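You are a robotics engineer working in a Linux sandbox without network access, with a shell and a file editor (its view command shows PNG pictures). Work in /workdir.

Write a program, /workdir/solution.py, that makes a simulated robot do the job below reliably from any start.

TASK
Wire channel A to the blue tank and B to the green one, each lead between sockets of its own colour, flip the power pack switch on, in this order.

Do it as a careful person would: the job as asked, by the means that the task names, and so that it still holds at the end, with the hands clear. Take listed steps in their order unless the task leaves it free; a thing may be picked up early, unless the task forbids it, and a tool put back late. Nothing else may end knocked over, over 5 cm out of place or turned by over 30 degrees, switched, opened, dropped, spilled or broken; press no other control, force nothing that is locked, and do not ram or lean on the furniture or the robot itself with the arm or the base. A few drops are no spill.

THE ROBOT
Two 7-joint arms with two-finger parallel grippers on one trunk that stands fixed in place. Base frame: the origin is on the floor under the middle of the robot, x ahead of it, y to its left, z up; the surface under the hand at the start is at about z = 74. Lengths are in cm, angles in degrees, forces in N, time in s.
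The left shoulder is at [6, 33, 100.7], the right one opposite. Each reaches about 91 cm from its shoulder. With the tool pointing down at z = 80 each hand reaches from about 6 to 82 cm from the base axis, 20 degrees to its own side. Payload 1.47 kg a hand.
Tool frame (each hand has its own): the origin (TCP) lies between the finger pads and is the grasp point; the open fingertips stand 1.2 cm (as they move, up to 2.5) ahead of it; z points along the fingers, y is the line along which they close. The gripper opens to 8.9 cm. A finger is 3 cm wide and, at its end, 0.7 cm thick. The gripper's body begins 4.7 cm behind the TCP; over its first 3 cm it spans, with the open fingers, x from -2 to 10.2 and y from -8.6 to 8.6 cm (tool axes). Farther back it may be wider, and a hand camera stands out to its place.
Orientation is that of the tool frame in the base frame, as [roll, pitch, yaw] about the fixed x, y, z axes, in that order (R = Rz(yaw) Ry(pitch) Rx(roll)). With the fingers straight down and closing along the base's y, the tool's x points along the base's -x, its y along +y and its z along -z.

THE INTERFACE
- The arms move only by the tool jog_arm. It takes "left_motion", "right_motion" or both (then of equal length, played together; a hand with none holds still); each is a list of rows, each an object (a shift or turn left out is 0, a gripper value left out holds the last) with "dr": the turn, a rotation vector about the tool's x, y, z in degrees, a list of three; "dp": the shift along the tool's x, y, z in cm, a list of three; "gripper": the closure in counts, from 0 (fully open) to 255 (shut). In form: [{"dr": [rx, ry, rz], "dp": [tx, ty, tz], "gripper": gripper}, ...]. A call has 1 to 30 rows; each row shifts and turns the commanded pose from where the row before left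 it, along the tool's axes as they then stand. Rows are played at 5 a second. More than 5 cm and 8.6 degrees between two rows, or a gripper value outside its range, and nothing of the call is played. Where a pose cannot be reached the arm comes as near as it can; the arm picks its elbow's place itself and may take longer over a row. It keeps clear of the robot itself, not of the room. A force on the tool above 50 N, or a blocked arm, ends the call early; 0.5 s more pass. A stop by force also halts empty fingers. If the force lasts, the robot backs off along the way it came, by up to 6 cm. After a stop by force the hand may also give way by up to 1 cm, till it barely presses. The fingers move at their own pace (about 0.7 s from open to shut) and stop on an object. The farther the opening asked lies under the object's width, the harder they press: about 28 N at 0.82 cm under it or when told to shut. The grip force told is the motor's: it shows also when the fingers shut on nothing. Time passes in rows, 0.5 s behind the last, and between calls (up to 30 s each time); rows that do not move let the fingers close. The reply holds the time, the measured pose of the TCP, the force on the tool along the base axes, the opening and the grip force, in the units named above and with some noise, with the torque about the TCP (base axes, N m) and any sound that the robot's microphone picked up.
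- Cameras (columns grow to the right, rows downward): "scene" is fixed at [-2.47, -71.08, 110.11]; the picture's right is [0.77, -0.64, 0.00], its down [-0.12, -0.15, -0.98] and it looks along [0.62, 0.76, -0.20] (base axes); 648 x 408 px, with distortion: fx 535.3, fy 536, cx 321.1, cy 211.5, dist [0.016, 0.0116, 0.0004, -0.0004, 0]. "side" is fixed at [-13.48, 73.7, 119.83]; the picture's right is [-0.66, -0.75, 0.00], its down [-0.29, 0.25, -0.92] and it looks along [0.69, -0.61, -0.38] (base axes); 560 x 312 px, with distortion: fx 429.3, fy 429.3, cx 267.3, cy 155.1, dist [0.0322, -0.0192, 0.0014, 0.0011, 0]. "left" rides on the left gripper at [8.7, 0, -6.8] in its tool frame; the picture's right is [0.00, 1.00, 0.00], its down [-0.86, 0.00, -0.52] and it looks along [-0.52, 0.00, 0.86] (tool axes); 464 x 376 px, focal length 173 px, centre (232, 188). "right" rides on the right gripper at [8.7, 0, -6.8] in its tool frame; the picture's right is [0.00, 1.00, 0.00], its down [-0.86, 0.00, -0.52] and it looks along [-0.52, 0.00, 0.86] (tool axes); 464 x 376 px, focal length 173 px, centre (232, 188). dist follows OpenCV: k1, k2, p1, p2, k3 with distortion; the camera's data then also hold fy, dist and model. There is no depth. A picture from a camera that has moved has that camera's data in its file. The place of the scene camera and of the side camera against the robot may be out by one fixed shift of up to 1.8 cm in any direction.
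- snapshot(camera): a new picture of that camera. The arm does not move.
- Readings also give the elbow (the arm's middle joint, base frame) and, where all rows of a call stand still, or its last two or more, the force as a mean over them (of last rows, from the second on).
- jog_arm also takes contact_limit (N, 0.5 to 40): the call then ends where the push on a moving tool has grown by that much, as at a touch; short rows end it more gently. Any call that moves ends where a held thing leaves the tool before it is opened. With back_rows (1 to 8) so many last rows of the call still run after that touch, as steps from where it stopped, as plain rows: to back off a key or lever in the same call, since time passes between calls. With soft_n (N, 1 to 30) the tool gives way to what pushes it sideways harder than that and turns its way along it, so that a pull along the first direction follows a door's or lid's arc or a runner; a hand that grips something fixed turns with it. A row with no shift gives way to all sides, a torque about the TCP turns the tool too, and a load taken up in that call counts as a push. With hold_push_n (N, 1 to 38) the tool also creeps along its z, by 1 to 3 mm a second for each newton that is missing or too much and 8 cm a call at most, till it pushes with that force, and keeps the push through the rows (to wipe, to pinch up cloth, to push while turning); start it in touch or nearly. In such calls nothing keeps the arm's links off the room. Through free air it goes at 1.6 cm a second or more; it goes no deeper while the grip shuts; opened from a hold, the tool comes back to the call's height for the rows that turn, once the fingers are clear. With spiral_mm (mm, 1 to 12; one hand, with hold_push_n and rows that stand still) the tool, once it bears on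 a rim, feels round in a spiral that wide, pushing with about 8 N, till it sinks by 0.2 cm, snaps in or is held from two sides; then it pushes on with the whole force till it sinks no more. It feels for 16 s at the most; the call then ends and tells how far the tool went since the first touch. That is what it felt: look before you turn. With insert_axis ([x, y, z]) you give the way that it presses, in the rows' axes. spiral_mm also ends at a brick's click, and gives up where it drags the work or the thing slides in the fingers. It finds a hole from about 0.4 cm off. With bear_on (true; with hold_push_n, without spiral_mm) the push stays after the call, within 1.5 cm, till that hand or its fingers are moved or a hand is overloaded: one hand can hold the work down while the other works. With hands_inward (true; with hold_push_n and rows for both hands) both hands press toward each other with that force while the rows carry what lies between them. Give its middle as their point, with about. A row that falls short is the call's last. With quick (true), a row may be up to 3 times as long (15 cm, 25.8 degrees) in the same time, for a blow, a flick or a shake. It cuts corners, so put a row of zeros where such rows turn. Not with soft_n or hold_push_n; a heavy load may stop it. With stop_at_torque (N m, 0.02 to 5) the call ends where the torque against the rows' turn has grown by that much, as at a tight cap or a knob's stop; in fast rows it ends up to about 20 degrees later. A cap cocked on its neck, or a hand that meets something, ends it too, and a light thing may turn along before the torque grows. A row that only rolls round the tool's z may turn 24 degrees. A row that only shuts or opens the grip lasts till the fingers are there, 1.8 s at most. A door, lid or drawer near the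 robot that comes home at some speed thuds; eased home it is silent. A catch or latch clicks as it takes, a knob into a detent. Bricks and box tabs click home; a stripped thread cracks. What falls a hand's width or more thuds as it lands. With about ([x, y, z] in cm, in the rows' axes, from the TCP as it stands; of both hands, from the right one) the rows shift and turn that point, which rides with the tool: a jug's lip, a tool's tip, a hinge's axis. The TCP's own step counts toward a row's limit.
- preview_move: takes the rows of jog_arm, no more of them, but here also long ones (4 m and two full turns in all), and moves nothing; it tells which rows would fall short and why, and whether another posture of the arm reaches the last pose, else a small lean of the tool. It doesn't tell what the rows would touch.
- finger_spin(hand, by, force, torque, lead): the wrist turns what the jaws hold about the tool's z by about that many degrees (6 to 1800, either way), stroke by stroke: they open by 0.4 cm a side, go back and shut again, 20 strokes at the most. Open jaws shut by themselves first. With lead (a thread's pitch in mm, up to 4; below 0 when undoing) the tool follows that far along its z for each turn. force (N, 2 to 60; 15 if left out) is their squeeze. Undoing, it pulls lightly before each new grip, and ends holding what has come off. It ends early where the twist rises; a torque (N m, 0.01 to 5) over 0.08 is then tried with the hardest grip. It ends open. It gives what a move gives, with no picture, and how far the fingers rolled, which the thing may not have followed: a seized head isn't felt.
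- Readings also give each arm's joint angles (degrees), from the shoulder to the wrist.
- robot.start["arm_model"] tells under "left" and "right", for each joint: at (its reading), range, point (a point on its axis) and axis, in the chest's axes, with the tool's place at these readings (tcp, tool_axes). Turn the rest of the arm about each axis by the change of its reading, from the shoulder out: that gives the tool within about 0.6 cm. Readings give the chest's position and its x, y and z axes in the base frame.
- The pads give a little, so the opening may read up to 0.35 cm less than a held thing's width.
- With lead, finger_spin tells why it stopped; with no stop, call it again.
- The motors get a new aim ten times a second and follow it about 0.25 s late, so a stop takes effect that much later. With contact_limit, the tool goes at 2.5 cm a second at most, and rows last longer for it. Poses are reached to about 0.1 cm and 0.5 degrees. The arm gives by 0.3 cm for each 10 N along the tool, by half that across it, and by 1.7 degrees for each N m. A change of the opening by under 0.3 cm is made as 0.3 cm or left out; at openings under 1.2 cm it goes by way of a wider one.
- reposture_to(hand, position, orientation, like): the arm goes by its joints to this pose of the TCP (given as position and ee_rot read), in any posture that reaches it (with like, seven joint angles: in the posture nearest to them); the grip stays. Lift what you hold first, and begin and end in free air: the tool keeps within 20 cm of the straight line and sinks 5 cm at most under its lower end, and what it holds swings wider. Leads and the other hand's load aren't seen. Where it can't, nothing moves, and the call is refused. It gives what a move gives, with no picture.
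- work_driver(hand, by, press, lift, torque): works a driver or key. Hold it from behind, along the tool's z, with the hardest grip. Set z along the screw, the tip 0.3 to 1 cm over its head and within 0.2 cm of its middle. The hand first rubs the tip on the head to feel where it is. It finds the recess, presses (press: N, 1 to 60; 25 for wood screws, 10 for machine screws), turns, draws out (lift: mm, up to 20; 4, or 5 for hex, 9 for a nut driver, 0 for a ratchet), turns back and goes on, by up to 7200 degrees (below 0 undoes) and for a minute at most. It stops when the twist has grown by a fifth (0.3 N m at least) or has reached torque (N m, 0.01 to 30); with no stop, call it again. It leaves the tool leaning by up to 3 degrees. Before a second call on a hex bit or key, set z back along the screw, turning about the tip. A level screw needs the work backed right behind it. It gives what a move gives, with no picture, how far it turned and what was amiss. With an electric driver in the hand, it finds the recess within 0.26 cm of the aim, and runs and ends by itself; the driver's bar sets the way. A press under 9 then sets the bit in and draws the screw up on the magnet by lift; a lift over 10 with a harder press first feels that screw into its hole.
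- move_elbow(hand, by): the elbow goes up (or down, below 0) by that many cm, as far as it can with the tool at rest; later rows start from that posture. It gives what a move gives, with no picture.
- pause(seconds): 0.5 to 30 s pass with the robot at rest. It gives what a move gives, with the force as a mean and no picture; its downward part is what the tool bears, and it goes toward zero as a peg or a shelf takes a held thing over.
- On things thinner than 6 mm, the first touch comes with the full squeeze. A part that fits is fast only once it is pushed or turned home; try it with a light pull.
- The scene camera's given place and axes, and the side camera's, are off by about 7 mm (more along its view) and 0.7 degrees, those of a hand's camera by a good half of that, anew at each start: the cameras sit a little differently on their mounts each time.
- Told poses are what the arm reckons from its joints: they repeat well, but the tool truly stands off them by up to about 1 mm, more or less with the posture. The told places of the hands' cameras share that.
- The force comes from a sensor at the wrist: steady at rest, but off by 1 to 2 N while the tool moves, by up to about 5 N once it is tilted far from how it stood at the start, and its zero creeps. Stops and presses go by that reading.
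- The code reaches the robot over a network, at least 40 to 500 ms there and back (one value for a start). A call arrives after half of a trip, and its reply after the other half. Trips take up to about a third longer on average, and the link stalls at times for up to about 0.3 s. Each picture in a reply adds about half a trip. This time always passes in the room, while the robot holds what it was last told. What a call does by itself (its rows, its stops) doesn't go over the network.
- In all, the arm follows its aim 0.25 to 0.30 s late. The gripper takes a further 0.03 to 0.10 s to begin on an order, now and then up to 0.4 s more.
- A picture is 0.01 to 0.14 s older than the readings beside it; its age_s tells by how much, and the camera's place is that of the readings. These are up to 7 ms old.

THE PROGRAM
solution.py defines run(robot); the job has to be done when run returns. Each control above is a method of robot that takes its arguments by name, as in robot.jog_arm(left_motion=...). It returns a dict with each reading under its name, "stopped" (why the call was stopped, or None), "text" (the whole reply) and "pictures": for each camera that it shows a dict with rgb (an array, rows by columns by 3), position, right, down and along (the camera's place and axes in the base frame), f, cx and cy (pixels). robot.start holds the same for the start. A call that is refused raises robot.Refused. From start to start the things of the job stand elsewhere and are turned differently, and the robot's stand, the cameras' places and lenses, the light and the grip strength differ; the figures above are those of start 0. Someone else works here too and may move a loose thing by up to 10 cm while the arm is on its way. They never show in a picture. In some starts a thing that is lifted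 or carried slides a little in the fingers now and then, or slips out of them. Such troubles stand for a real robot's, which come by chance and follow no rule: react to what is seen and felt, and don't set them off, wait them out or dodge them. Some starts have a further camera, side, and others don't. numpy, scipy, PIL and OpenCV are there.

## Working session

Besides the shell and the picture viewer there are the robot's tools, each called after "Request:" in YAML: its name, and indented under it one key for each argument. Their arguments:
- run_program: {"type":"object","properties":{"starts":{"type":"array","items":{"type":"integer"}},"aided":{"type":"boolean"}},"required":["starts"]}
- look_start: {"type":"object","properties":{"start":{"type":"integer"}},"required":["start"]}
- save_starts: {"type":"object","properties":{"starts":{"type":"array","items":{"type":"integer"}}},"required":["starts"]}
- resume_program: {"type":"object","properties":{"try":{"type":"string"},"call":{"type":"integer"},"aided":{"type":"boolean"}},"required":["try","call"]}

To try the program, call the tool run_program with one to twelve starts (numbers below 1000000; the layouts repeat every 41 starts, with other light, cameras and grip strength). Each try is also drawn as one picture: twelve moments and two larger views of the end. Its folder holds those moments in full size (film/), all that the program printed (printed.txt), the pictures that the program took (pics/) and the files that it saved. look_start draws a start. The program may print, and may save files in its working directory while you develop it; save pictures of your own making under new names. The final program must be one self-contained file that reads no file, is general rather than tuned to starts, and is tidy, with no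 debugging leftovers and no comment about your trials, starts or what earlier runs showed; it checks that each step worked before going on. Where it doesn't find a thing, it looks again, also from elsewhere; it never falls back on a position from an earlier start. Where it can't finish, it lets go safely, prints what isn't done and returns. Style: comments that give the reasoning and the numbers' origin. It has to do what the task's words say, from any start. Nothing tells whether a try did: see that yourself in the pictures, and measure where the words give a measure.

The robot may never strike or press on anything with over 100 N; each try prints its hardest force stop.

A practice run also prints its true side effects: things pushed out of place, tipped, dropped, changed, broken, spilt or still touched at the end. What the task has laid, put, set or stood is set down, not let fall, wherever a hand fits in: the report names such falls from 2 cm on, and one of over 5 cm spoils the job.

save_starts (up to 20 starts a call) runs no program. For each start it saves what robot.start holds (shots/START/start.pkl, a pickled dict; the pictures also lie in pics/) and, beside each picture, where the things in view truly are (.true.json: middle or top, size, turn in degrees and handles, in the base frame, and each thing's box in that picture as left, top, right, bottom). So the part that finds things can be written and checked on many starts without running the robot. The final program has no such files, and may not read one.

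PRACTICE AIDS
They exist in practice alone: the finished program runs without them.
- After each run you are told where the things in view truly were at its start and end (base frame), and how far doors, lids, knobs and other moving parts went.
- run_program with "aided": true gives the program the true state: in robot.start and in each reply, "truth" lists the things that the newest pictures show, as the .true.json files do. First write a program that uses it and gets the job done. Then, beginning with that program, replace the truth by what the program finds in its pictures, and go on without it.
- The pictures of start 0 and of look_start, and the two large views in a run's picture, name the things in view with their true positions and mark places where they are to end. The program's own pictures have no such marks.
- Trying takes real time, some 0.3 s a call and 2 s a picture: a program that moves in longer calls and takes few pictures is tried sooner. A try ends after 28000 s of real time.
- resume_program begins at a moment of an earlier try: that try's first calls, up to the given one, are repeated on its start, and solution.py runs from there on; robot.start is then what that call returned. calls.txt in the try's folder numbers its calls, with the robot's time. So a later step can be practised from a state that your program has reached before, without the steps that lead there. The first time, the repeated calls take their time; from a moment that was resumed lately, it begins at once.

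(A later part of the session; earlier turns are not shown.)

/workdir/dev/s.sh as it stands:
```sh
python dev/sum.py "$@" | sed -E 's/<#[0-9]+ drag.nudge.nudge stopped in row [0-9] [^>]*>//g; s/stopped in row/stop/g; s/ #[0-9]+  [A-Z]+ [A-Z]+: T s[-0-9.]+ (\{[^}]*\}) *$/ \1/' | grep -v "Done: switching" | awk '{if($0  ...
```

Request:
run_program:
  starts: [295,304,308,319,297,298]

```text
start 295: the program ran to its end; ended at 654 s after 387 calls; force stops 0; side effects: none; picture: runs/069_start295/film.png
truly, at the start (base frame, cm): red lead middle [50.1, 26.7, 74.2]; red plug middle [41.0, 13.7, 74.6], turned 66.0 degrees; red plug middle [45.5, 11.5, 74.6], turned 67.0 degrees; black lead middle [55.5, 14.4, 74.2]; black plug middle [51.7, -1.0, 74.6], turned 89.0 degrees; black plug middle [56.7, -1.4, 74.6], turned 83.0 degrees; black lead middle [44.3, -30.4, 74.2]; black plug middle [39.7, -15.2, 74.6], turned 105.0 degrees; black plug middle [44.7, -14.6, 74.6], turned 91.0 degrees; red lead middle [58.0, -28.7, 74.2]; red plug middle [51.4, -14.3, 74.6], turned 110.0 degrees; red plug middle [56.3, -12.9, 74.6], turned 105.0 degrees; power pack switch middle [66.6, -0.1, 83.4], turned to -12.0 degrees (shut -12.0, open 12.0)
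truly, at the end (base frame, cm): red lead middle [50.2, 11.6, 76.0]; red plug middle [64.8, 19.7, 78.8], turned -126.0 degrees; red plug middle [62.7, 2.4, 78.8], turned -162.0 degrees; black lead middle [58.6, 22.8, 76.0]; black plug middle [63.7, 31.7, 78.8], turned 109.0 degrees; black plug middle [62.2, 6.5, 78.8], turned 161.0 degrees; black lead middle [54.5, -13.0, 76.0]; black plug middle [70.0, -15.6, 78.8], turned 53.0 degrees; black plug middle [63.4, -3.4, 78.8], turned -53.0 degrees; red lead middle [50.0, -15.9, 76.0]; red plug middle [62.8, -25.2, 78.8], turned 29.0 degrees; red plug middle [63.9, -7.6, 78.8], turned 47.0 degrees; power pack switch middle [66.7, -0.1, 83.4], turned to 12.0 degrees (shut -12.0, open 12.0)
truly, parts that move: power pack switch turns from -12 (shut) to 12 (open) degrees: -12 at the start, -12 to 12 on the way, 12 at the end
Done: finding the things
Done: wiring channel A to the blue tank
Done: wiring channel B to the green tank
Done: switching the power pack on

start 304: the program ran to its end; ended at 692 s after 351 calls; force stops 0; side effects: none; picture: runs/069_start304/film.png
truly, at the start (base frame, cm): red lead middle [28.6, 22.9, 74.2]; red plug middle [28.7, 7.0, 74.6], turned 101.0 degrees; red plug middle [33.6, 7.8, 74.6], turned 103.0 degrees; black lead middle [47.2, 27.8, 74.2]; black plug middle [36.7, 15.9, 74.6], turned 61.0 degrees; black plug middle [40.9, 13.2, 74.6], turned 55.0 degrees; black lead middle [39.0, -17.4, 74.3]; black plug middle [29.6, -4.9, 74.6], turned 97.0 degrees; black plug middle [33.9, -2.2, 74.6], turned 116.0 degrees; red lead middle [35.3, -19.3, 74.4]; red plug middle [40.9, -4.8, 74.6], turned -121.0 degrees; red plug middle [45.4, -6.9, 74.6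], turned -114.0 degrees; power pack switch middle [59.0, 0.4, 83.4], turned to -12.0 degrees (shut -12.0, open 12.0); green blotting tank middle [58.6, -24.3, 79.3], turned -107.0 degrees; blue blotting tank middle [55.8, 26.5, 79.3], turned -78.0 degrees
truly, at the end (base frame, cm): red lead middle [39.1, 7.8, 76.1]; red plug middle [50.0, 19.1, 78.8], turned -157.0 degrees; red plug middle [55.1, 2.8, 78.8], turned 171.0 degrees; black lead middle [47.6, 24.7, 75.5]; black plug middle [47.5, 30.8, 78.8], turned 124.0 degrees; black plug middle [54.4, 6.9, 78.8], turned 123.0 degrees; black lead middle [41.2, -12.1, 75.9]; black plug middle [53.5, -16.5, 78.8], turned -65.0 degrees; black plug middle [56.0, -3.0, 78.8], turned -13.0 degrees; red lead middle [40.7, -14.3, 76.4]; red plug middle [50.0, -27.9, 78.8], turned -3.0 degrees; red plug middle [56.6, -7.1, 78.8], turned -80.0 degrees; power pack switch middle [59.1, 0.4, 83.4], turned to 12.0 degrees (shut -12.0, open 12.0); blue blotting tank middle [55.8, 26.5, 79.3], turned -78.0 degrees; green blotting tank middle [58.7, -24.3, 79.3], turned -107.0 degrees
truly, parts that move: power pack switch turns from -12 (shut) to 12 (open) degrees: -12 at the start, -12 to 12 on the way, 12 at the end
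Done: finding the things
Done: wiring channel A to the blue tank
Done: wiring channel B to the green tank
Done: switching the power pack on

start 308: the program ran to its end; ended at 588 s after 352 calls; force stops 0; side effects: none; picture: runs/069_start308/film.png
truly, at the start (base frame, cm): red lead middle [36.5, 28.6, 74.2]; red plug middle [34.9, 12.7, 74.6], turned 95.0 degrees; red plug middle [39.9, 13.0, 74.6], turned 97.0 degrees; black lead middle [59.1, 22.9, 74.2]; black plug middle [52.8, 8.3, 74.6], turned 79.0 degrees; black plug middle [57.6, 7.1, 74.6], turned 73.0 degrees; black lead middle [39.9, -35.9, 74.2]; black plug middle [37.4, -20.2, 74.6], turned 97.0 degrees; black plug middle [42.4, -20.2, 74.6], turned 84.0 degrees; red lead middle [49.8, -30.6, 74.2]; red plug middle [46.9, -15.0, 74.6], turned 96.0 degrees; red plug middle [51.9, -14.9, 74.6], turned 91.0 degrees; power pack switch middle [67.1, -0.3, 83.4], turned to -12.0 degrees (shut -12.0, open 12.0)
truly, at the end (base frame, cm): red lead middle [52.5, 14.4, 76.1]; red plug middle [66.4, 17.3, 78.8], turned 102.0 degrees; red plug middle [64.2, 3.1, 78.8], turned 153.0 degrees; black lead middle [51.5, 17.6, 76.3]; black plug middle [64.1, 29.0, 78.8], turned 114.0 degrees; black plug middle [64.9, 7.3, 78.8], turned 134.0 degrees; black lead middle [48.3, -10.0, 76.1]; black plug middle [60.0, -20.9, 78.8], turned -63.0 degrees; black plug middle [63.2, -2.6, 78.8], turned 71.0 degrees; red lead middle [49.3, -18.4, 76.2]; red plug middle [59.3, -32.8, 78.8], turned -48.0 degrees; red plug middle [62.5, -6.7, 78.8], turned 67.0 degrees; power pack switch middle [67.2, -0.4, 83.4], turned to 12.0 degrees (shut -12.0, open 12.0); green blotting tank middle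 [66.9, -27.3, 79.3], turned -94.0 degrees
truly, parts that move: power pack switch turns from -12 (shut) to 12 (open) degrees: -12 at the start, -12 to 12 on the way, 12 at the end
Done: finding the things
Done: wiring channel A to the blue tank
Done: wiring channel B to the green tank
Done: switching the power pack on

start 319: the program ran to its end; ended at 700 s after 397 calls; force stops 0; side effects: none; picture: runs/069_start319/film.png
truly, at the start (base frame, cm): red lead middle [39.5, 28.0, 74.2]; red plug middle [35.8, 12.6, 74.6], turned 87.0 degrees; red plug middle [40.8, 12.2, 74.6], turned 89.0 degrees; black lead middle [50.1, 13.1, 74.2]; black plug middle [42.9, -1.1, 74.6], turned 76.0 degrees; black plug middle [47.7, -2.6, 74.6], turned 70.0 degrees; black lead middle [25.1, -20.1, 71.9]; black plug middle [31.4, -6.1, 74.6], turned -121.0 degrees; black plug middle [35.5, -8.9, 74.6], turned -97.0 degrees; red lead middle [48.8, -35.5, 74.2]; red plug middle [42.5, -20.9, 74.6], turned 107.0 degrees; red plug middle [47.3, -19.7, 74.6], turned 99.0 degrees; power pack switch middle [57.0, -5.7, 83.4], turned to -12.0 degrees (shut -12.0, open 12.0)
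truly, at the end (base frame, cm): red lead middle [46.4, 7.9, 76.2]; red plug middle [63.5, 10.5, 78.8], turned 116.0 degrees; red plug middle [53.7, -2.5, 78.8], turned 139.0 degrees; black lead middle [43.7, 13.2, 76.0]; black plug middle [58.3, 21.4, 78.8], turned -159.0 degrees; black plug middle [54.1, 1.7, 78.8], turned -179.0 degrees; black lead middle [38.6, -16.0, 76.1]; black plug middle [50.9, -26.2, 78.8], turned -25.0 degrees; black plug middle [53.3, -8.3, 78.8], turned -68.0 degrees; red lead middle [48.5, -31.8, 75.6]; red plug middle [49.9, -38.2, 78.8], turned 72.0 degrees; red plug middle [52.9, -12.5, 78.8], turned 23.0 degrees; power pack switch middle [57.1, -5.7, 83.4], turned to 12.0 degrees (shut -12.0, open 12.0); green blotting tank middle [57.6, -32.8, 79.3], turned -95.0 degrees
truly, parts that move: power pack switch turns from -12 (shut) to 12 (open) degrees: -12 at the start, -12 to 12 on the way, 12 at the end
Done: finding the things
Done: wiring channel A to the blue tank
Done: wiring channel B to the green tank
Done: switching the power pack on

start 297: the program ran to its end; ended at 613 s after 359 calls; force stops 0; side effects: none; picture: runs/069_start297/film.png
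truly, at the start (base frame, cm): red lead middle [36.9, 26.0, 74.2]; red plug middle [37.2, 10.1, 74.6], turned 102.0 degrees; red plug middle [42.2, 11.0, 74.6], turned 103.0 degrees; black lead middle [48.0, 13.1, 74.2]; black plug middle [43.4, -2.1, 74.6], turned 86.0 degrees; black plug middle [48.3, -2.8, 74.6], turned 80.0 degrees; black lead middle [31.5, -25.5, 73.4]; black plug middle [36.0, -10.3, 74.6], turned -48.0 degrees; black plug middle [40.5, -12.5, 74.6], turned -20.0 degrees; red lead middle [44.8, -30.2, 74.2]; red plug middle [48.5, -14.8, 74.6], turned 73.0 degrees; red plug middle [53.1, -16.7, 74.6], turned 67.0 degrees; power pack switch middle [62.8, -5.4, 83.4], turned to -12.0 degrees (shut -12.0, open 12.0)
truly, at the end (base frame, cm): red lead middle [45.2, 5.1, 76.1]; red plug middle [58.8, 14.5, 78.8], turned -152.0 degrees; red plug middle [58.9, -3.0, 78.8], turned -171.0 degrees; black lead middle [50.5, 17.7, 76.3]; black plug middle [56.5, 26.3, 78.8], turned 112.0 degrees; black plug middle [58.3, 1.2, 78.8], turned 173.0 degrees; black lead middle [51.1, -21.1, 76.2]; black plug middle [66.8, -23.2, 78.8], turned 85.0 degrees; black plug middle [59.7, -8.7, 78.8], turned 49.0 degrees; red lead middle [50.6, -25.8, 76.2]; red plug middle [65.9, -35.2, 78.8], turned 1.0 degrees; red plug middle [60.3, -12.9, 78.8], turned -36.0 degrees; power pack switch middle [62.9, -5.3, 83.4], turned to 12.0 degrees (shut -12.0, open 12.0); blue blotting tank middle [64.8, 21.7, 79.3], turned -79.0 degrees
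truly, parts that move: power pack switch turns from -12 (shut) to 12 (open) degrees: -12 at the start, -12 to 12 on the way, 12 at the end
Done: finding the things
Done: wiring channel A to the blue tank
Done: wiring channel B to the green tank
Done: switching the power pack on

start 298: the program ran to its end; ended at 793 s after 383 calls; force stops 0; side effects: none; picture: runs/069_start298/film.png
truly, at the start (base frame, cm): red lead middle [32.3, 29.6, 74.2]; red plug middle [26.3, 14.9, 74.6], turned 78.0 degrees; red plug middle [31.2, 13.8, 74.6], turned 80.0 degrees; black lead middle [37.2, 19.8, 74.2]; black plug middle [35.6, 3.6, 74.6], turned 108.0 degrees; black plug middle [40.4, 5.2, 74.6], turned 110.0 degrees; black lead middle [30.0, -10.7, 74.2]; black plug middle [25.6, 4.6, 74.6], turned 104.0 degrees; black plug middle [30.6, 5.2, 74.6], turned 91.0 degrees; red lead middle [44.9, -5.9, 74.2]; red plug middle [45.6, 9.9, 74.6], turned 83.0 degrees; red plug middle [50.5, 9.0, 74.6], turned 78.0 degrees; power pack switch middle [58.1, 5.8, 83.4], turned to -12.0 degrees (shut -12.0, open 12.0); green blotting tank middle [61.6, -22.8, 79.3], turned -98.0 degrees
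truly, at the end (base frame, cm): red lead middle [44.2, 18.5, 76.2]; red plug middle [60.2, 25.1, 78.8], turned -156.0 degrees; red plug middle [54.3, 8.3, 78.8], turned -105.0 degrees; black lead middle [44.4, 24.6, 76.0]; black plug middle [56.8, 36.6, 78.8], turned -179.0 degrees; black plug middle [53.8, 12.4, 78.8], turned 120.0 degrees; black lead middle [41.7, -7.7, 76.0]; black plug middle [55.2, -15.8, 78.8], turned -32.0 degrees; black plug middle [55.0, 2.5, 78.8], turned -11.0 degrees; red lead middle [42.5, -13.8, 76.3]; red plug middle [53.5, -27.7, 78.8], turned 38.0 degrees; red plug middle [55.5, -1.7, 78.8], turned -43.0 degrees; power pack switch middle [58.2, 5.8, 83.4], turned to 12.0 degrees (shut -12.0, open 12.0); blue blotting tank middle [65.5, 32.9, 79.3], turned -74.0 degrees; green blotting tank middle [61.6, -22.8, 79.3], turned -98.0 degrees
truly, parts that move: power pack switch turns from -12 (shut) to 12 (open) degrees: -12 at the start, -12 to 12 on the way, 12 at the end
Done: finding the things
Done: wiring channel A to the blue tank
Done: wiring channel B to the green tank
Done: switching the power pack on
```

```bash
cd /workdir; sh dev/s.sh 069
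```

```text
069_start295 t 654/1294  {p6 r3 d1.66 t9} {p6 r4 d1.66 t10}
 #93  T set_down#104 A BLACK: T s0.10 {p3 r1 d1.48 t10}  {p6 r3 d1.63 t8} {p3 r1 d1.60 t10}
 #222  GREEN BLACK: T s0.06 {p6 r7 d1.80 t9} <#266 travel/rise stop 1 (righ> 
 #271  B RED: t(l0,t-0,z74.4) set_down#282 T s0.08 {p9 r5 d1.58 t8} 
 #331  B BLACK: T s0.02 {p6 r2 d1.51 t10} 9.13  0.26 84.22  6.94  0.09 25.4 ] F [ 0.5 -2.2  5.5] click
069_start297 t 613/1175  {p7 r4 d1.66 t10} {p3 r2 d1.64 t10}
 #89  T set_down#100 A BLACK: T s0.04 {p3 r2 d1.64 t9}  {p6 r3 d1.62 t9} {p7 r3 d1.50 t10} {p7 r4 d1.60 t9} {p4 r2 d1.56 t10}
 #302  B BLACK: T s0.02 {p4 r3 d1.65 t10} 5.32 -4.86 84.23  8.2   0.   25.1 ] F [ 0.8 -1.1  6.7] click
069_start298 t 793/1458  {p4 r3 d1.68 t8} {p5 r3 d1.55 t10}
 #90  T set_down#101 t(l-10,t0,z74.5) set_down#118 A BLACK: T s0.04 {p4 r3 d1.67 t11}  {p3 r3 d1.73 t8} {p4 r1 d1.58 t9} {p4 r3 d1.48 t10} {p4 r3 d1.66 t10}
 #317  B BLACK: T s0.10 {p13 r7 d1.69 t9}  [60.59  6.4  84.26  7.07  0.36 25.3 ] F [3.1 0.7 2.1] click
069_start304 t 692/1229  {p2 r2 d1.59 t8}
 #48  T set_down#59 BLUE RED: T s-0.04 {p6 r3 d1.54 t10}  {p5 r2 d1.56 t12} {p5 r2 d1.48 t11} {p4 r2 d1.66 t10} {p6 r2 d1.49 t9} {p5 r2 d1.45 t10}
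 #291  B BLACK: T s-0.02 {p6 r5 d1.65 t10} 1.55  0.86 84.26  8.7   0.   25.2 ] F [-0.2  0.   3.2] click
069_start308 t 588/1145  {p3 r2 d1.58 t10} {p4 r3 d1.65 t10} {p4 r2 d1.50 t11} {p4 r2 d1.67 t10} {p6 r4 d1.64 t9} {p5 r3 d1.61 t8}
 #243  T set_down#254 B RED: T s-0.02 {p4 r3 d1.60 t9} 
 #298  B BLACK: T s-0.04 {p3 r2 d1.56 t10} 9.71 -0.76 84.19 -9.7   0.   25.4 ] F [-0.3 -1.5  3.9] click
069_start319 t 700/1329  {p6 r5 d1.70 t8} {p4 r2 d1.60 t9}
 #91  T set_down#102 A RED: drag#111  take- T s0.02 {p3 r1 d1.59 t10} 
 #157  A BLACK: t(l-0,t-0,z74.1) set_down#168 T s0.00 {p7 r3 d1.61 t9}  {p4 r1 d1.53 t11} {p3 r1 d1.53 t10}
 #290  B RED: t(l0,t-0,z74.2) set_down#301 T s0.00 {p4 r2 d1.53 t10} 
 #343  B BLACK: T s0.08 {p3 r1 d1.59 t10} 9.43 -5.93 84.27 -4.04 -0.09 25.2 ] F [-0.4 -0.3  3.8] click
```

View /workdir/runs/069_start295/film.png

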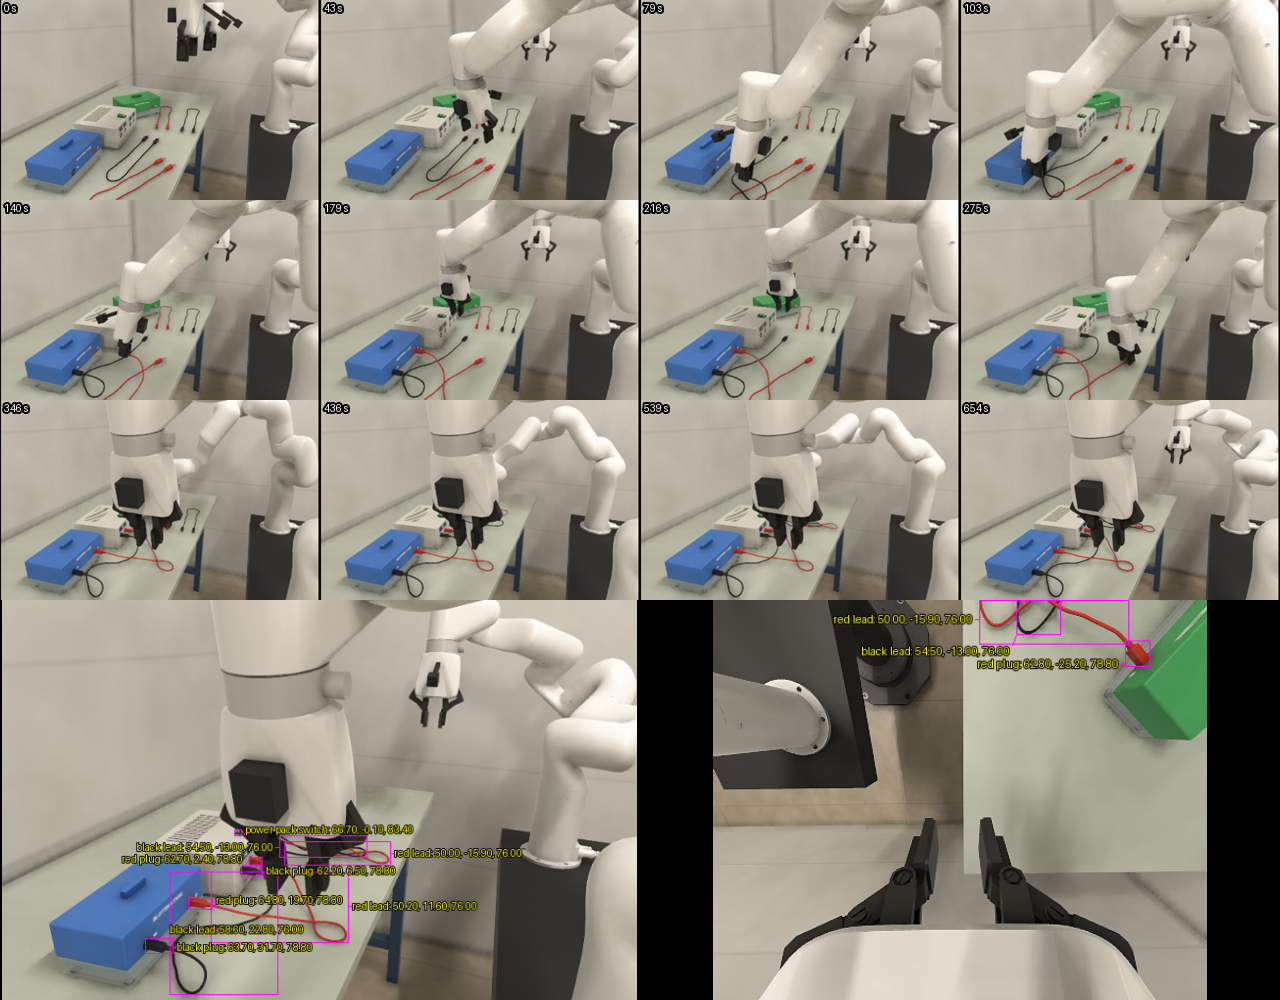

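```bash
cd /workdir; cat src/20_view.py
```

```text
# ---------------------------------------------------------------- pictures

# The hand camera as specified: its place, and the columns right, down and along.
CAMERA_PLACE = np.array([8.65, 0.0, -6.8])
CAMERA_AXES = Rotation.from_euler("xyz", [-31.15, 0, 90], degrees=True).as_matrix()

# Straight pieces of one open finger's outline (tool frame), with a count of samples.
# Walking along them in the picture, the dark finger is on the right.
FINGER_EDGES = [((1.499, -5.211, 0.201), (1.513, -5.194, 0.950), 6),
                ((1.455, -5.020, 1.118), (1.454, -4.720, 1.118), 3),
                ((1.100, -4.492, 1.142), (-1.100, -4.492, 1.133), 12),
                ((-1.380, -4.432, 0.799), (-1.412, -4.446, -2.001), 16),
                ((1.050, -6.969, -4.244), (1.018, -6.372, -3.613), 12)]


class Camera:
    """A hand's pinhole camera. error is its mount's shift and turn, in its own axes."""

    def __init__(self, picture):
        self.focal = picture["f"]
        self.centre = np.array([picture["cx"], picture["cy"]]) - 0.5    # in pixel indices
        self.error = np.zeros(6)

    def mount(self):
        turn = Rotation.from_rotvec(self.error[3:], degrees=True).as_matrix()
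        return CAMERA_PLACE + CAMERA_AXES @ self.error[:3], CAMERA_AXES @ turn

    def project(self, points):
        """Pixels of points given in the tool frame."""
        place, axes = self.mount()
        seen = (points - place) @ axes
        return self.focal * seen[..., :2] / np.maximum(seen[..., 2:], 0.5) + self.centre

    def finger_outline(self, shifts=0.0):
        """Pixels on both open fingers' outlines, and the outward normals there."""
        points = np.concatenate([np.linspace(a, b, n) for a, b, n in FINGER_EDGES])
        ways = np.concatenate([[np.subtract(b, a)] * n for a, b, n in FINGER_EDGES])
        points = np.r_[points, points * [1, -1, 1]] - shifts
        pixels = self.project(points)
        ways = self.project(points + 0.01 * np.r_[ways, ways * [-1, 1, -1]]) - pixels
        ways /= np.linalg.norm(ways, axis=-1, keepdims=True)
        return pixels, ways[..., ::-1] * [1, -1]

    def search_mount(self, rgb):
        """Shift the mount to where the fingers' outline has most contrast, coarse to fine."""
        grey = np.log(rgb.max(2) + np.float32(20))
        for step, count, reach in ((0.15, 12, 3.0), (0.04, 5, 1.5)):
            smooth = cv2.GaussianBlur(grey, (0, 0), reach / 2)
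            line = step * np.arange(-count, count + 1)
            shifts = box(line, line, line)
            pixels, normals = self.finger_outline((shifts @ CAMERA_AXES.T)[:, None])
            outside, inside = (sample(smooth, pixels + s * normals) for s in (reach, -reach))
            self.error[:3] += shifts[np.minimum(outside - inside, 1.0).mean(1).argmax()]

    def finger_edges(self, rgb):
        """The outline as seen, to a fraction of a pixel, and which samples are sound."""
        pixels, normals = self.finger_outline()
        steps = np.arange(-4, 4.01, 0.25)
        lines = pixels[:, None] + steps[:, None] * normals[:, None]
        grey = cv2.GaussianBlur(rgb.mean(2), (0, 0), 0.7)
        slope = np.gradient(sample(grey, lines, order=3), axis=1)
        weight = np.clip(slope - slope.max(1, keepdims=True) / 2, 1e-9, None)
        found = pixels + (weight @ steps / weight.sum(1))[:, None] * normals
        return found, (slope.max(1) > 2) & within(rgb, pixels, 4)


def sample(image, pixels, order=1):
    return map_coordinates(image, [pixels[..., 1], pixels[..., 0]], order=order, mode="nearest")


def within(image, pixels, margin=0):
    size = np.array(image.shape[1::-1])
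    return ((pixels >= margin) & (pixels <= size - 1 - margin)).all(-1)


def disc(diameter):
    size = int(diameter) | 1
    return cv2.getStructuringElement(cv2.MORPH_ELLIPSE, (size, size))


def tint(rgb, colour):
    """How strongly pixels are red, green or blue: near 0 for grey, about 0.2 for the paints."""
    red, green, blue = np.moveaxis(rgb.astype(np.float32), -1, 0)
    excess = {"red": red - np.maximum(green, blue), "green": green - np.maximum(red, blue),
              "blue": blue - (red + green) / 2}[colour]
    return excess / (red + green + blue + 30)    # the 30 quiets the grain in dark places


class View:
    """A hand camera's picture, with the tool's frame at that moment."""

    def __init__(self, camera, rgb, tcp, axes, opening):
        self.camera, self.rgb, self.tcp, self.axes, self.opening = camera, rgb, tcp, axes, opening

    def eye(self):
        return self.tcp + self.axes @ self.camera.mount()[0]

    def project(self, points):
        return self.camera.project((points - self.tcp) @ self.axes)

    def drop(self, pixels, z):
        """Where the rays through these pixels meet the level plane at height z."""
        flat = (np.asarray(pixels, float) - self.camera.centre) / self.camera.focal
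        rays = np.insert(flat, 2, 1.0, axis=-1) @ (self.axes @ self.camera.mount()[1]).T
        eye = self.eye()
        return eye + rays * (z - eye[2]) / np.minimum(rays[..., 2:], -0.05)

    def clear(self):
        """Mask of the pixels that the gripper does not cover."""
        mask = np.ones(self.rgb.shape[:2], np.uint8)
        for part in gripper_parts(self.opening):
            outline = self.camera.project(part).round().astype(np.int32)
            cv2.fillConvexPoly(mask, cv2.convexHull(outline), 0)
        return cv2.erode(mask, disc(5), borderValue=0)

    def unwarp(self, points, image=None):
        """The picture, or a mask of its size, sampled at a 2D grid of points in space."""
        image = self.rgb if image is None else image
        pixels = self.project(points).astype(np.float32)
        return cv2.remap(image.astype(np.float32), pixels, None, cv2.INTER_LINEAR)


def plane(origin, across, down, columns, rows):
    """A grid of points in space: origin + column * across + row * down."""
    return origin + columns[None, :, None] * across + rows[:, None, None] * down


# ---------------------------------------------------------------- finding the cases

def paint_edge(view, colour):
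    """Pixels on the edge of the largest patch of a paint, but not where something cuts it off."""
    paint = tint(cv2.GaussianBlur(view.rgb, (0, 0), 0.8), colour)
    mask = np.uint8(paint > np.median(paint) + 0.06)    # the median is the camera's colour cast
    mask = cv2.morphologyEx(cv2.morphologyEx(mask, cv2.MORPH_CLOSE, disc(7)),    # cables, letters
                            cv2.MORPH_OPEN, disc(7))
    contours = cv2.findContours(mask, cv2.RETR_EXTERNAL, cv2.CHAIN_APPROX_NONE)[0]
    pixels = max(contours, key=cv2.contourArea, default=np.zeros((0, 1, 2), int))[:, 0]
    return pixels[sample(cv2.erode(view.clear(), disc(3)), pixels, order=0) > 0]


def find_tank(tank, views):
    """A tank's place, from its lid's silhouette fitted to the paint; None if it doesn't fit."""
    view, edge = max(((view, paint_edge(view, tank.name)) for view in views),
                     key=lambda item: len(item[1]))
    outline = view.drop(edge, TABLE + tank.size[2])[:, :2]
    if len(edge) < 100 or cv2.contourArea(outline.astype(np.float32)) < 150:    # a lid has 260 cm2
        return None

    def misfit(place):
        return hull_distance(view.project(tank.corners(place, LID_BOTTOM)), edge)

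    limits = np.array([np.inf, np.inf, 80])     # the sockets face the robot
    fit = min((least_squares(misfit, [*outline.mean(0) - 5 * ahead(yaw)[:2], yaw],
                             bounds=(-limits, limits), loss="cauchy") for yaw in (-40, 0, 40)),
              key=lambda result: result.cost)
    return fit.x if np.median(np.abs(fit.fun)) < 2.5 else None


def pack_front():
    """Points on the pack (own axes) and their colours: labels, rings and rocker on grey."""
    front = box((0,), np.arange(-9.9, 10, 0.6), SOCKET_Z + np.arange(-1.5, 4, 0.6))
    top = box(np.arange(1, 4, 0.6), np.arange(-3, 3.1, 0.6), (ROCKER_Z,))
    points = np.r_[front, top]
    left, above = points[:, 1], points[:, 2] - SOCKET_Z
    colours = np.full(points.shape, 1.0, np.float32)
    colours[(np.abs(np.abs(left) - 5) < 3.5) & (np.abs(above - 2.6) < 1)] = 0.35, 0.5, 0.75
    colours[(points[:, 0] > 0) & (np.abs(left) < 1)] = 0.3, 0.8, 0.4
    for _, colour, middle in PACK_SOCKETS:
        ring = np.hypot(left - middle, above) < RING_OUTER
        colours[ring] = (1, 0.45, 0.45) if colour == "red" else 0.4
    return points, colours


def find_pack(views):
    """The pack's place: where on the bench its front matches best. None if nowhere well."""
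    points, colours = pack_front()
    masks = [view.clear() for view in views]

    def match(spots, yaw):
        front = spots[:, None] + points @ level_axes(yaw)
        total, weight = 0.0, 0.3        # the 0.3 counts against a front that is barely seen
        for view, mask in zip(views, masks):
            shown = view.unwarp(front, mask) * ((spots - view.eye()) @ ahead(yaw) > 6)[:, None]
            total += shown.mean(1) * correlation(view.unwarp(front), colours, shown[..., None])
            weight += shown.mean(1)
        return total / weight

    def mismatch(place):
        return -match(np.array([[place[0], place[1], 0]]), place[2])[0]

    spots = box(range(38, 82), range(-26, 27), (0,))
    guesses = [np.r_[spots[match(spots, yaw).argmax(), :2], yaw] for yaw in range(-36, 37, 6)]
    place, cost = min((refine(mismatch, guess, [0.5, 0.5, 3]) for guess in guesses),
                      key=lambda result: result[1])
    return place if cost < -0.5 else None


def correlation(seen, model, weight):
    """Weighted normalised correlation over the last two axes: points and channels."""
    weight = weight + np.float32(1e-6)
    seen, model = (a - (a * weight).sum(-2, keepdims=True) / weight.sum(-2, keepdims=True)
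                   for a in (seen, model))
    both, first, second = ((a * b * weight).sum((-1, -2))
                           for a, b in ((seen, model), (seen, seen), (model, model)))
    return both / np.sqrt(first * second + 1e-9)


def refine(cost, guess, steps):
    """The nearest minimum of a cost, and its value."""
    simplex = np.r_[np.zeros((1, len(steps))), np.eye(len(steps))]
    fit = minimize(lambda scaled: cost(guess + scaled * steps), simplex[0], method="Nelder-Mead",
                   options={"initial_simplex": simplex, "xatol": 0.05, "fatol": 1e-3})
    return guess + fit.x * steps, fit.fun


def find_ring(view, socket, reach):
    """The pixel of an empty socket's middle, within reach of where it is expected, or None."""
    yaw, step, radius = socket.case.place[2], 0.04, RING_OUTER + 0.2
    sight = socket.mouth() - view.eye()
    if sight @ ahead(yaw) < 0.2 * np.linalg.norm(sight):    # the front is seen edge-on
        return None
    half, margin = int(radius / step), int(reach / step)
    line = step * np.arange(-half - margin, half + margin + 1)
    front = plane(socket.mouth(), ahead(yaw - 90), -UP, line, line)
    rgb = view.unwarp(front)
    # Red and black rings both lack green and blue; the fronts all have one of them.
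    light = rgb[..., 1] + rgb[..., 2]
    away = np.hypot(*np.meshgrid(line[margin:-margin], line[margin:-margin]))
    ring = (away < RING_OUTER) & (away > RING_INNER)
    model = cv2.GaussianBlur(1 - (ring | (away < HOLE)).astype(np.float32), (0, 0), 1.5)
    scores = cv2.matchTemplate(light, model, cv2.TM_CCOEFF_NORMED,
                               mask=(away < radius).astype(np.float32))
    shown = cv2.matchTemplate(view.unwarp(front, view.clear()), ring.astype(np.float32),
                              cv2.TM_CCORR) / ring.sum()
    scores = np.where((shown > 0.97) & np.isfinite(scores), scores, 0)
    row, column = np.unravel_index(scores.argmax(), scores.shape)
    if scores[row, column] < 0.6 or not 0 < min(row, column) <= max(row, column) < 2 * margin:
        return None
    paint = rgb[row:row + len(ring), column:column + len(ring)][ring].mean(0)
    if (tint(paint, "red") > 0.06) != (socket.colour == "red"):
        return None
    return view.project(front[row + half, column + half])


def find_heading(view, socket, mouth):
    """A case's heading: that of the plane through a socket on which its edges lie most level."""
    _, width, height = socket.case.size
    lefts = np.arange(0.5 - width / 2, width / 2 - 0.5, 0.2) - socket.left
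    ups = np.arange(-1, height + 1, 0.05) + TABLE - SOCKET_Z
    clear = view.clear()

    def sharpness(yaw):
        front = plane(mouth, ahead(yaw + 90), UP, lefts, ups)
        shown = view.unwarp(front, clear)[..., None] > 0.99
        steps = np.diff(np.log(view.unwarp(front) + 20), axis=0) * shown[1:] * shown[:-1]
        return np.sum(steps.sum(1) ** 2)

    return max(socket.case.place[2] + np.arange(-10, 10, 0.2), key=sharpness)


def align(view, socket):
    """Correct a case's place by an empty socket's ring. Tells whether the view shows it."""
    case, before = socket.case, socket.case.place
    # Seen steeply from above, a ring that stands a little farther off seems far higher up.
    for farther in (0, 1, -0.8, 2.2):
        case.place = before + farther * ahead(before[2])
        pixel = find_ring(view, socket, 2.0)
        if pixel is not None:
            mouth = view.drop(pixel, SOCKET_Z)
            yaw = find_heading(view, socket, mouth)
            case.place = np.r_[(mouth - socket.left * ahead(yaw + 90))[:2], yaw]
            return True
    case.place = before
    return False


def calibrate(camera, views, cases=()):
    """Fit a camera's mount, and the cases' places, to its open-handed views.

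    The fingers fix the mount's shift. Rings seen from several sides fix its turn.
    """
    for reach in (1.2, 0.5):
        edges = [camera.finger_edges(view.rgb) for view in views]
        rings = [(view, socket, find_ring(view, socket, reach))
                 for view in views for case in cases for socket in case.sockets]
        rings = [ring for ring in rings if ring[2] is not None]
        before = np.array([case.place for case in cases]).reshape(-1, 3)

        def misfit(values):
            camera.error, bloom, places = values[:6].copy(), values[6], values[7:].reshape(-1, 3)
            for case, place in zip(cases, places):
                case.place = place.copy()
            pixels, normals = camera.finger_outline()
            # Each term is divided by its scatter; bloom is how far light eats into dark edges.
            return np.concatenate(
                [(((pixels - found) * normals).sum(1) + bloom)[sound] / 0.4
                 for found, sound in edges]
                + [(view.project(socket.mouth()) - pixel) / 0.4 for view, socket, pixel in rings]
                + [camera.error[3:] / 0.3, [bloom / 0.15], ((places - before) / [1, 1, 3]).ravel()])

        misfit(least_squares(misfit, np.r_[camera.error, 0, before.ravel()], loss="soft_l1").x)
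```

```bash
cd /workdir; cat src/30_plugs.py; grep -n -A32 ">> run" runs/069_start298/dbg.txt | tail -36 | cut -c1-170
```

```text
# ---------------------------------------------------------------- finding the plugs

class TopView:
    """A picture redrawn as seen from straight above, true to scale at one height.

    shown masks the cells that the camera sees, and cables marks thin lines. paint holds two
    layers for each colour of lead, from 0 to 1: where it shows, and where it may also be.
    """
    CELL = 0.125
    BARS = list(map(np.uint8, (np.ones((1, 11)), np.ones((11, 1)), np.eye(9), np.eye(9)[::-1])))

    def __init__(self, view, middle, reach, solids, edge=0.0):
        self.eye = view.eye()
        line = np.arange(-reach, reach, self.CELL)
        self.points = plane(middle, ahead(0), ahead(90), line, line)
        # Seen flatter than 30 degrees, a plug's height smears its outline too much.
        sight = self.points - self.eye
        steep = -sight[..., 2] > 0.5 * np.linalg.norm(sight, axis=-1)
        clear = view.unwarp(self.points, view.clear()) > 0.99
        self.shown = (steep & clear & (self.points[..., 0] > edge)).astype(np.uint8)
        for solid in solids:
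            cv2.fillConvexPoly(self.shown, cv2.convexHull(self.cells(self.shadow(solid))), 0)
        rgb = cv2.GaussianBlur(view.unwarp(self.points), (0, 0), 0.7)
        # The bench's own colour near each cell: the opening removes the pins' glints.
        bench = cv2.morphologyEx(rgb * self.shown[..., None], cv2.MORPH_OPEN, disc(0.8 / self.CELL))
        bench = cv2.dilate(bench, np.ones((round(3 / self.CELL),) * 2)) + 1
        red = np.clip(tint(rgb, "red") / 0.2 - 0.3, 0, 1)
        # Shadows keep over half of the bench's brightness, black plastic about a quarter.
        dark = np.clip((0.7 - rgb.max(2) / bench.max(2)) / 0.35, 0, 1)
        black = dark * np.clip(1 - 1.5 * red, 0, 1)
        self.paint = {}
        for colour, own, other in (("red", red, black), ("black", black, red)):
            # Under a cable of the other colour, a plug may go on as it is on both sides of it.
            bridged = np.max([cv2.morphologyEx(own, cv2.MORPH_CLOSE, bar) for bar in self.BARS], 0)
            bridged = np.where(cv2.dilate(other, disc(3)) > 0.3, bridged, own)
            self.paint[colour] = np.dstack([own, bridged]) * self.shown[..., None]
        # Cables of both colours lack green; unlike shadows they are thin, so a closing fills them.
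        filled = cv2.morphologyEx(rgb[..., 1], cv2.MORPH_CLOSE, disc(1.1 / self.CELL))
        self.cables = (rgb[..., 1] < 0.68 * filled) * self.shown
        self.light = np.log(rgb[..., 1] + 20)

    def shadow(self, points):
        """Where points in space appear in this plane."""
        sight = points - self.eye
        depth = self.points[0, 0, 2] - self.eye[2]
        return (self.eye + sight * depth / np.minimum(sight[..., 2:], -0.3))[..., :2]

    def cells(self, points):
        """Column and row of points in this plane."""
        return ((points[..., :2] - self.points[0, 0, :2]) / self.CELL).round().astype(np.int32)

    def at(self, layer, points):
        """A layer's values at points in this plane; 0 outside it."""
        cells = self.cells(points)
        return sample(layer, cells, order=0) * within(layer, cells)

    def shows(self, plug):
        """Whether the camera sees nearly all of the place of this plug."""
        outline = box(np.linspace(-2.5, 2.5, 9), (-0.8, 0, 0.8), (0,))
        return self.at(self.shown, plug.to_base(outline)).mean() > 0.85

    def outlines(self, place, points):
        """Distances of points in this plane from a plug at (x, y, yaw): its plastic, its pin."""
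        centre, axes = [place[0], place[1], self.points[0, 0, 2]], level_axes(place[2])
        body, tail, pin = (hull_distance(self.shadow(centre + part @ axes), points[:, :2])
                           for part in PLUG_PARTS)
        return np.minimum(body, tail), pin

    def window(self, near, layer):
        """The points round a plug's place, whether they are shown, and a layer's values there."""
        inside = np.linalg.norm(self.points[..., :2] - near[:2], axis=-1) < 4.2
        return self.points[inside], self.shown[inside], layer[inside]

    def matcher(self, colour, near):
        """A function that tells how well a plug at (x, y, yaw) matches what is seen near here."""
        points, shown, paint = self.window(near, self.paint[colour])

        def match(place):
            away, pin = self.outlines(place, points)
            around = np.clip((0.8 - np.minimum(away, pin)) / 0.2, 0, 1)
            model = np.clip(0.5 - away / 0.25, 0, 1)
            seen = (1 - model) * paint[:, 0] + model * paint[:, 1]
            agreement = correlation(seen[:, None], model[:, None], (around * shown)[:, None])
            # A shadow can have a plug's shape, but not its depth of colour.
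            return agreement * min(1.0, 1.5 * (seen @ model) / (model.sum() + 1))

        return match

    def settle(self, plug):
        """Slide a plug along itself to its sharpest outline: gloss and shade mislead the paint."""
        points, shown, light = self.window(plug.centre, self.light)

        def contrast(centre):
            away = self.outlines([*centre[:2], plug.yaw], points)[0]
            return np.cov(away, light, aweights=np.exp(-(away / 0.31) ** 2) * shown)[0, 1]

        plug.centre = max(plug.to_base(box(np.arange(-0.8, 0.81, 0.05), (0,), (0,))), key=contrast)
        return plug

    def plugs(self, colour):
        """The plugs of a colour that lie in this plane, best first."""
        thick = cv2.morphologyEx(self.paint[colour], cv2.MORPH_OPEN, disc(0.85 / self.CELL))
        thick = cv2.GaussianBlur(thick, (0, 0), 0.7 / self.CELL)
        peaks = thick == cv2.dilate(thick, disc(1.6 / self.CELL))
        peaks &= (thick > 0.15) & (thick < 0.97)    # neither a speck nor a broad patch
        seeds = self.points[peaks.nonzero()[:2]][np.argsort(-thick[peaks])]
        repeated = np.triu(cdist(seeds, seeds) < 0.4, 1).any(0)
        found = []
        for seed in seeds[~repeated][:20]:
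            match = self.matcher(colour, seed)
            yaw = max(range(0, 360, 20), key=lambda yaw: match([*seed[:2], yaw]))
            place, cost = min((refine(lambda place: -match(place), np.r_[seed[:2], yaw + flip],
                                      [0.3, 0.3, 8]) for flip in (0, 180)), key=lambda fit: fit[1])
            found.append(Plug(colour, np.r_[place[:2], seed[2]], wrap(place[2]), -cost))
        plugs = []
        for plug in sorted(found, key=lambda plug: -plug.score):
            if plug.score > 0.55 and all(other.distance(plug.centre) > 0.3 for other in plugs):
                plugs.append(plug)
        # Against a case, one flank is hidden: a clear match needs only its spine in view.
        spine = box(range(-3, 2), (0,), (0,))
        return [self.settle(plug) for plug in plugs if self.shows(plug)
                or (plug.score > 0.85 and self.at(self.shown, plug.to_base(spine)).all())]

    def trace(self, plug):
        """Points 1 cm apart on the cable behind a plug, each with its heading toward the plug."""
        # Any thin line counts; the colour decides at a crossing.
        cable = cv2.GaussianBlur(self.cables * (0.5 + self.paint[plug.colour][..., 1]), (0, 0), 1.5)
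        point, yaw, piece = plug.to_base([-3, 0, 0]), plug.yaw, np.arange(0.5, 2.5, 0.1)[:, None]
        for _ in range(14):     # farther on, it may be rising toward a socket
            cover, yaw = max((self.at(cable, point - piece * ahead(way)).mean(), way)
                             for way in yaw + np.arange(-36, 37, 3))
            if cover < 0.2:
                return
            point = point - ahead(yaw)
            yield point, yaw


def find_edge(views, limit):
    """The x of the bench's near edge: the last line before limit with a colour step all along."""
    xs = np.arange(12, limit, 0.5)
    grid = plane(TABLE * UP, ahead(0), ahead(90), xs, np.arange(-40.0, 41))
    tone = np.concatenate([np.log(view.unwarp(grid) + 10) for view in views])
    tone = np.dstack([tone.mean(2) / 8, tone[..., 0] - tone[..., 1]])    # hue counts most
    steps = np.percentile(np.linalg.norm(tone[:, 2:] - tone[:, :-2], axis=2), 35, axis=0)
    lines = find_peaks(steps, height=0.035, distance=5)[0]      # grain gives about 0.01
    return xs[lines[-1] + 1] if len(lines) else None


def find_overhang(tops, plug, edge):
    """A pose for gripping a lost plug's cable where it runs out to the bench's edge, or None."""
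    spots = box((edge + 3.5, edge + 6), plug.centre[1] + np.arange(-20, 20, 0.1), (CABLE_GRIP,))
    yaws = range(120, 241, 5)
    pieces = np.array([spots[:, None] + np.outer(np.linspace(-2.5, 2.5, 21), ahead(yaw))
                       for yaw in yaws])
    cover = np.max([top.at(top.cables * top.paint[plug.colour][..., 0], pieces).mean(-1)
                    for top in tops], axis=0)
    # The farther from where the plug lay, the more likely a cable is the other lead's.
    aside = np.abs(spots[:, 1] - plug.centre[1])
    merit = (cover > 0.4) * cover / (spots[:, 0] - edge) / (aside + 15)
    turn, spot = np.unravel_index(merit.argmax(), merit.shape)
    return make_pose(spots[spot], yaws[turn], 0) if merit.any() else None


def count_plugs(tops, colour):
    """The plugs of a colour that these views agree on, best supported first."""
    sightings = [top.plugs(colour) for top in tops]

    def support(plug):
        return sum(max((other.score - 0.4 for other in seen if other.distance(plug.centre) < 0.5),
                       default=-0.2 * top.shows(plug)) for top, seen in zip(tops, sightings))

    plugs = []
    for plug in sorted(sum(sightings, []), key=lambda plug: -plug.score):
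        if support(plug) > 0.3 and all(other.distance(plug.centre) > 0.5 for other in plugs):
            plugs.append(plug)
    return sorted(plugs, key=support, reverse=True)


def unlikeness(first, second):
    """How far two plugs are from lying alike; 5 cm count as much as 60 degrees."""
    return (np.sum((first.centre - second.centre) ** 2) / 25
            + (wrap(first.yaw - second.yaw) / 60) ** 2)


def pair_up(plugs):
    """Four plugs of a colour as two leads: the left one first, each with its nearer end first.

    A lead lies doubled, so its plugs are side by side and its loop is behind them.
    """
    a, b, c, d = sorted(plugs, key=lambda plug: plug.centre[0])
    leads = min(([[a, b], [c, d]], [[a, c], [b, d]], [[a, d], [b, c]]),
                key=lambda leads: sum(unlikeness(*lead) for lead in leads))
    for first, second in leads:
        first.partner, second.partner = second, first
    return sorted(leads, key=lambda lead: -lie(*lead)[:, 1].mean())


def follow(plugs, top):
    """Update known plugs from a new view, each by the sighting most like it. Returns those seen."""
    updated = []
    for colour in {plug.colour for plug in plugs}:
        known, seen = [plug for plug in plugs if plug.colour == colour], top.plugs(colour)
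        for plug in known:
            plug.missed += top.shows(plug)
        # A plug may also stay unseen, but the longer it is missed the farther it may have gone.
        costs = np.array([[unlikeness(plug, new) + 10 * max(0.85 - new.score, 0) for new in seen]
                          + [1.0 + 9 * plug.missed] * len(known) for plug in known])
        costs[costs < 0.5] -= 1000      # one that lies where it lay is not taken for a lost one
        for plug, choice in zip(known, linear_sum_assignment(costs)[1]):
            if choice < len(seen):
                plug.adopt(seen[choice])
                updated.append(plug)
    return updated


def is_seated(view, socket):
    """Whether a view from above shows a plug standing straight out of this socket."""
    yaw, margin = socket.case.place[2], 8       # the case's place may be 8 mm out
    across, out = np.arange(-2, 2.05, 0.1), np.arange(0, 5.3, 0.1)
    top = plane(socket.mouth() + BODY_WIDTH / 2 * UP, ahead(yaw - 90), -ahead(yaw), across, out)
    beside = np.abs(across) > np.where(out < BODY_LENGTH, BODY_WIDTH / 2, 0.25)[:, None]
    model = cv2.GaussianBlur(beside.astype(np.float32), (0, 0), 1)[margin:-margin, margin:-margin]
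    return cv2.matchTemplate(view.unwarp(top)[..., 1], model, cv2.TM_CCOEFF_NORMED).max() > 0.6


def slide_in_hand(view, grip):
    """How far a held plug's front seems to be ahead of where it was gripped; inf if unseen."""
    along = np.arange(-1.0, 1.5, 0.02)
    # The camera sees the front face's lower edge against the bench, beside the pin.
    edge = plane(np.array([BODY_LENGTH, 0, -BODY_WIDTH]) / 2, ahead(0), ahead(90),
                 along, np.array([-0.42, -0.34, 0.34, 0.42]))
    green = view.unwarp(view.tcp + grip.to_tool(edge) @ view.axes.T)[..., 1].mean(0)
    dark, light = np.percentile(green, [10, 90])
    if light < 1.6 * dark or green[0] > (dark + light) / 2:
        return np.inf
    return along[np.argmax(green > (dark + light) / 2)]


495-== make_way  -> None
496->> fill [<black [30.59  5.99] 126> <B black [55.7   5.61  7.36]>]
--
522:>> run []
523-#333 t715/1308 jog r find_hole/move [51.46, 2.09, 81.16] [-179.9, -10.2, 7.3] F [-0.9, -0.3, -0.5] op 1.2 [ 82  37 -47 110  34  39  10]  
524-  .334 [52.34  2.39 78.49  7.42  0.1  10.2 ] F [-0.1 -0.1 -0.4] 
525-  .335 enter pin [-0.1   0.1  -0.09] F [-0.3 -0.1 -0.1] M [ 1. -4.  0.] [ 7.3  0.2 10.2] g 28.2 in 0.22 [0. 0.] 
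526-  .336 enter pin [ 0.13 -0.02 -0.05] F [-0.7 -0.9  0.3] M [ 3. -9.  1.] [ 7.2  0.1 10.3] g 28.3 in 0.22 [0. 0.] 
527-  .337 enter pin [ 0.26 -0.02 -0.04] F [-2.3 -2.3  0.7] M [  4. -11.   2.] [ 7.3  0.  10.7] g 27.9 in 0.22 [0. 0.] 
528-  .338 enter pin [ 0.37 -0.03 -0.07] F [-5.2 -2.4  1.7] M [ -2. -15.  -1.] [ 7.3  0.  10.6] g 28.4 in 0.22 [0. 0.] 
529-  .339 enter pin [ 0.47 -0.02 -0.05] F [-8.2 -2.8  3.8] M [  1. -12.  -1.] [ 7.3 -0.2 11.5] g 27.6 in 0.22 [0. 0.] 
530-  .340 enter pin [ 0.74 -0.03 -0.04] F [-7.  -1.5  3. ] M [ 3. -9.  0.] [ 7.3 -0.1 12. ] g 27.5 in 0.22 [0. 0.] 
531-  .341 enter pin [ 0.79 -0.04 -0.05] F [-9.3 -1.8  4.6] M [ 4. -7. -1.] [ 7.3 -0.  12.3] g 28.1 in 0.22 [0. 0.] 
532-  .342 enter pin [ 0.92 -0.03 -0.06] F [-13.4  -2.2   6.3] M [ 2. -0. -1.] [ 7.3  0.1 12.1] g 28.6 in 0.22 [0. 0.] 
533-  .343 push pin [ 0.92 -0.03 -0.07] F [-11.9  -1.5   5.6] M [-0. -1. -2.] [ 7.3  0.1 12.1] g 27.5 in -0.06 [0. 0.] 
534-  .344 push pin [ 0.97 -0.04 -0.05] F [-12.3  -2.2   7.7] M [ 2. 14. -0.] [ 7.4  0.1 12.3] g 27.7 in 0.00 [0. 1.] 
535-  .345 push pin [ 0.95 -0.04 -0.06] F [-11.4  -1.9   6.3] M [-3.  9. -4.] [ 7.5  0.1 11.8] g 27.7 in 0.03 [0. 0.] 
536-  .346 push pin [ 1.04 -0.04 -0.09] F [-10.2  -0.7   4.8] M [-6.  1.  3.] [ 7.6 -0.1 11.5] g 27.7 in 0.07 [0. 1.] 
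537-  .347 push pin [ 1.04 -0.04 -0.09] F [-14.2  -1.6   8. ] M [-7.  3.  0.] [ 7.5  0.  11.4] g 27.9 in 0.15 [0. 0.] 
538-  .348 push pin [ 1.11 -0.04 -0.1 ] F [-12.8   0.4   7.2] M [-7.  8.  2.] [ 7.7 -0.2 11.3] g 28.2 in -0.01 [0. 1.] 
539-  .349 push pin [ 1.12 -0.04 -0.12] F [-15.4  -1.4   9. ] M [-6.  6. -2.] [ 7.7  0.2 10.9] g 28.0 in 0.09 [0. 0.] 
540-  .350 push pin [ 1.17 -0.06 -0.12] F [-11.6  -0.1   6.9] M [-1.  9.  6.] [ 7.5  0.  10.7] g 28.2 in -0.02 [0. 1.] 
541-  .351 push pin [ 1.17 -0.06 -0.13] F [-14.7  -1.5   7.3] M [ 2.  5. -3.] [ 7.6  0.  10.4] g 28.0 in 0.18 [0. 0.] 
542-  .352 push pin [ 1.27 -0.05 -0.2 ] F [-12.6   0.2   6.3] M [-6. 21.  3.] [ 8.  -0.1  9.9] g 27.7 in 0.05 [0. 1.] 
543-  .353 push pin [ 1.28 -0.05 -0.21] F [-19.9  -1.5   9.6] M [ 1. -4. -5.] [7.7 0.  9.1] g 28.2 in 0.18 [0. 0.] 
544-  .354 push pin [ 1.39 -0.05 -0.23] F [-13.9  -0.2   8.6] M [-10.  19.   4.] [ 7.7 -0.1  9.2] g 27.6 in -0.11 [0. 1.] 
545-  .355 push pin [ 1.49 -0.06 -0.26] F [-14.8  -0.7   7.5] M [-5.  4. -4.] [7.9 0.  8.6] g 28.2 in 0.16 [0. 0.] 
546-  .356 push pin [ 1.69 -0.04 -0.25] F [-11.7   0.3   6.9] M [-3. 16. -6.] [7.6 0.1 8.8] g 27.6 in 0.13 [0. 1.] snap
547-  .357 push pin [ 1.7  -0.02 -0.26] F [-19.   -1.2   9.7] M [-5. -3. -5.] [7.4 0.1 7.9] g 27.5 in 0.29 [0. 0.] 
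548-  .358 push pin [ 1.74 -0.06 -0.34] F [-19.6  -1.5   9.6] M [-8.  7.  2.] [ 7.3 -0.1  7.6] g 27.8 in -0.00 [0. 1.] 
549-  .359 push pin [ 1.74 -0.06 -0.32] F [-1.8  3.4  2.1] M [-1.  7. -8.] [7.3 0.3 8.5] g 27.5 in -0.74 [0. 0.] 
550-== run  -> True
551-#360 t759/1428 jog r fill/plug_in/release/grip [54.07, 2.45, 80.84] [-179.7, -8.5, 7.3] F [-0.7, 0.0, -0.6] op 2.19 [ 72  38 -39 104  28  41  12]  
552-  .361 [54.35  2.13 79.68  6.89 -0.1   8.3 ] F [-0.6 -0.1 -0.3] 
553-#362 t764/1432 jog r face/travel/rise/move [54.03, 2.02, 89.98] [179.9, -8.3, 6.9] F [-0.4, 0.0, -0.2] op 2.19 [ 75  29 -44 100  20  52  17]  
554-#363 t766/1433 jog r check/face/travel/move [44.8, 1.32, 90.03] [-179.9, -10.0, 7.3] F [-0.2, 0.0, -0.5] op 2.19 [ 94  13 -53 121   7  43  31]  
```

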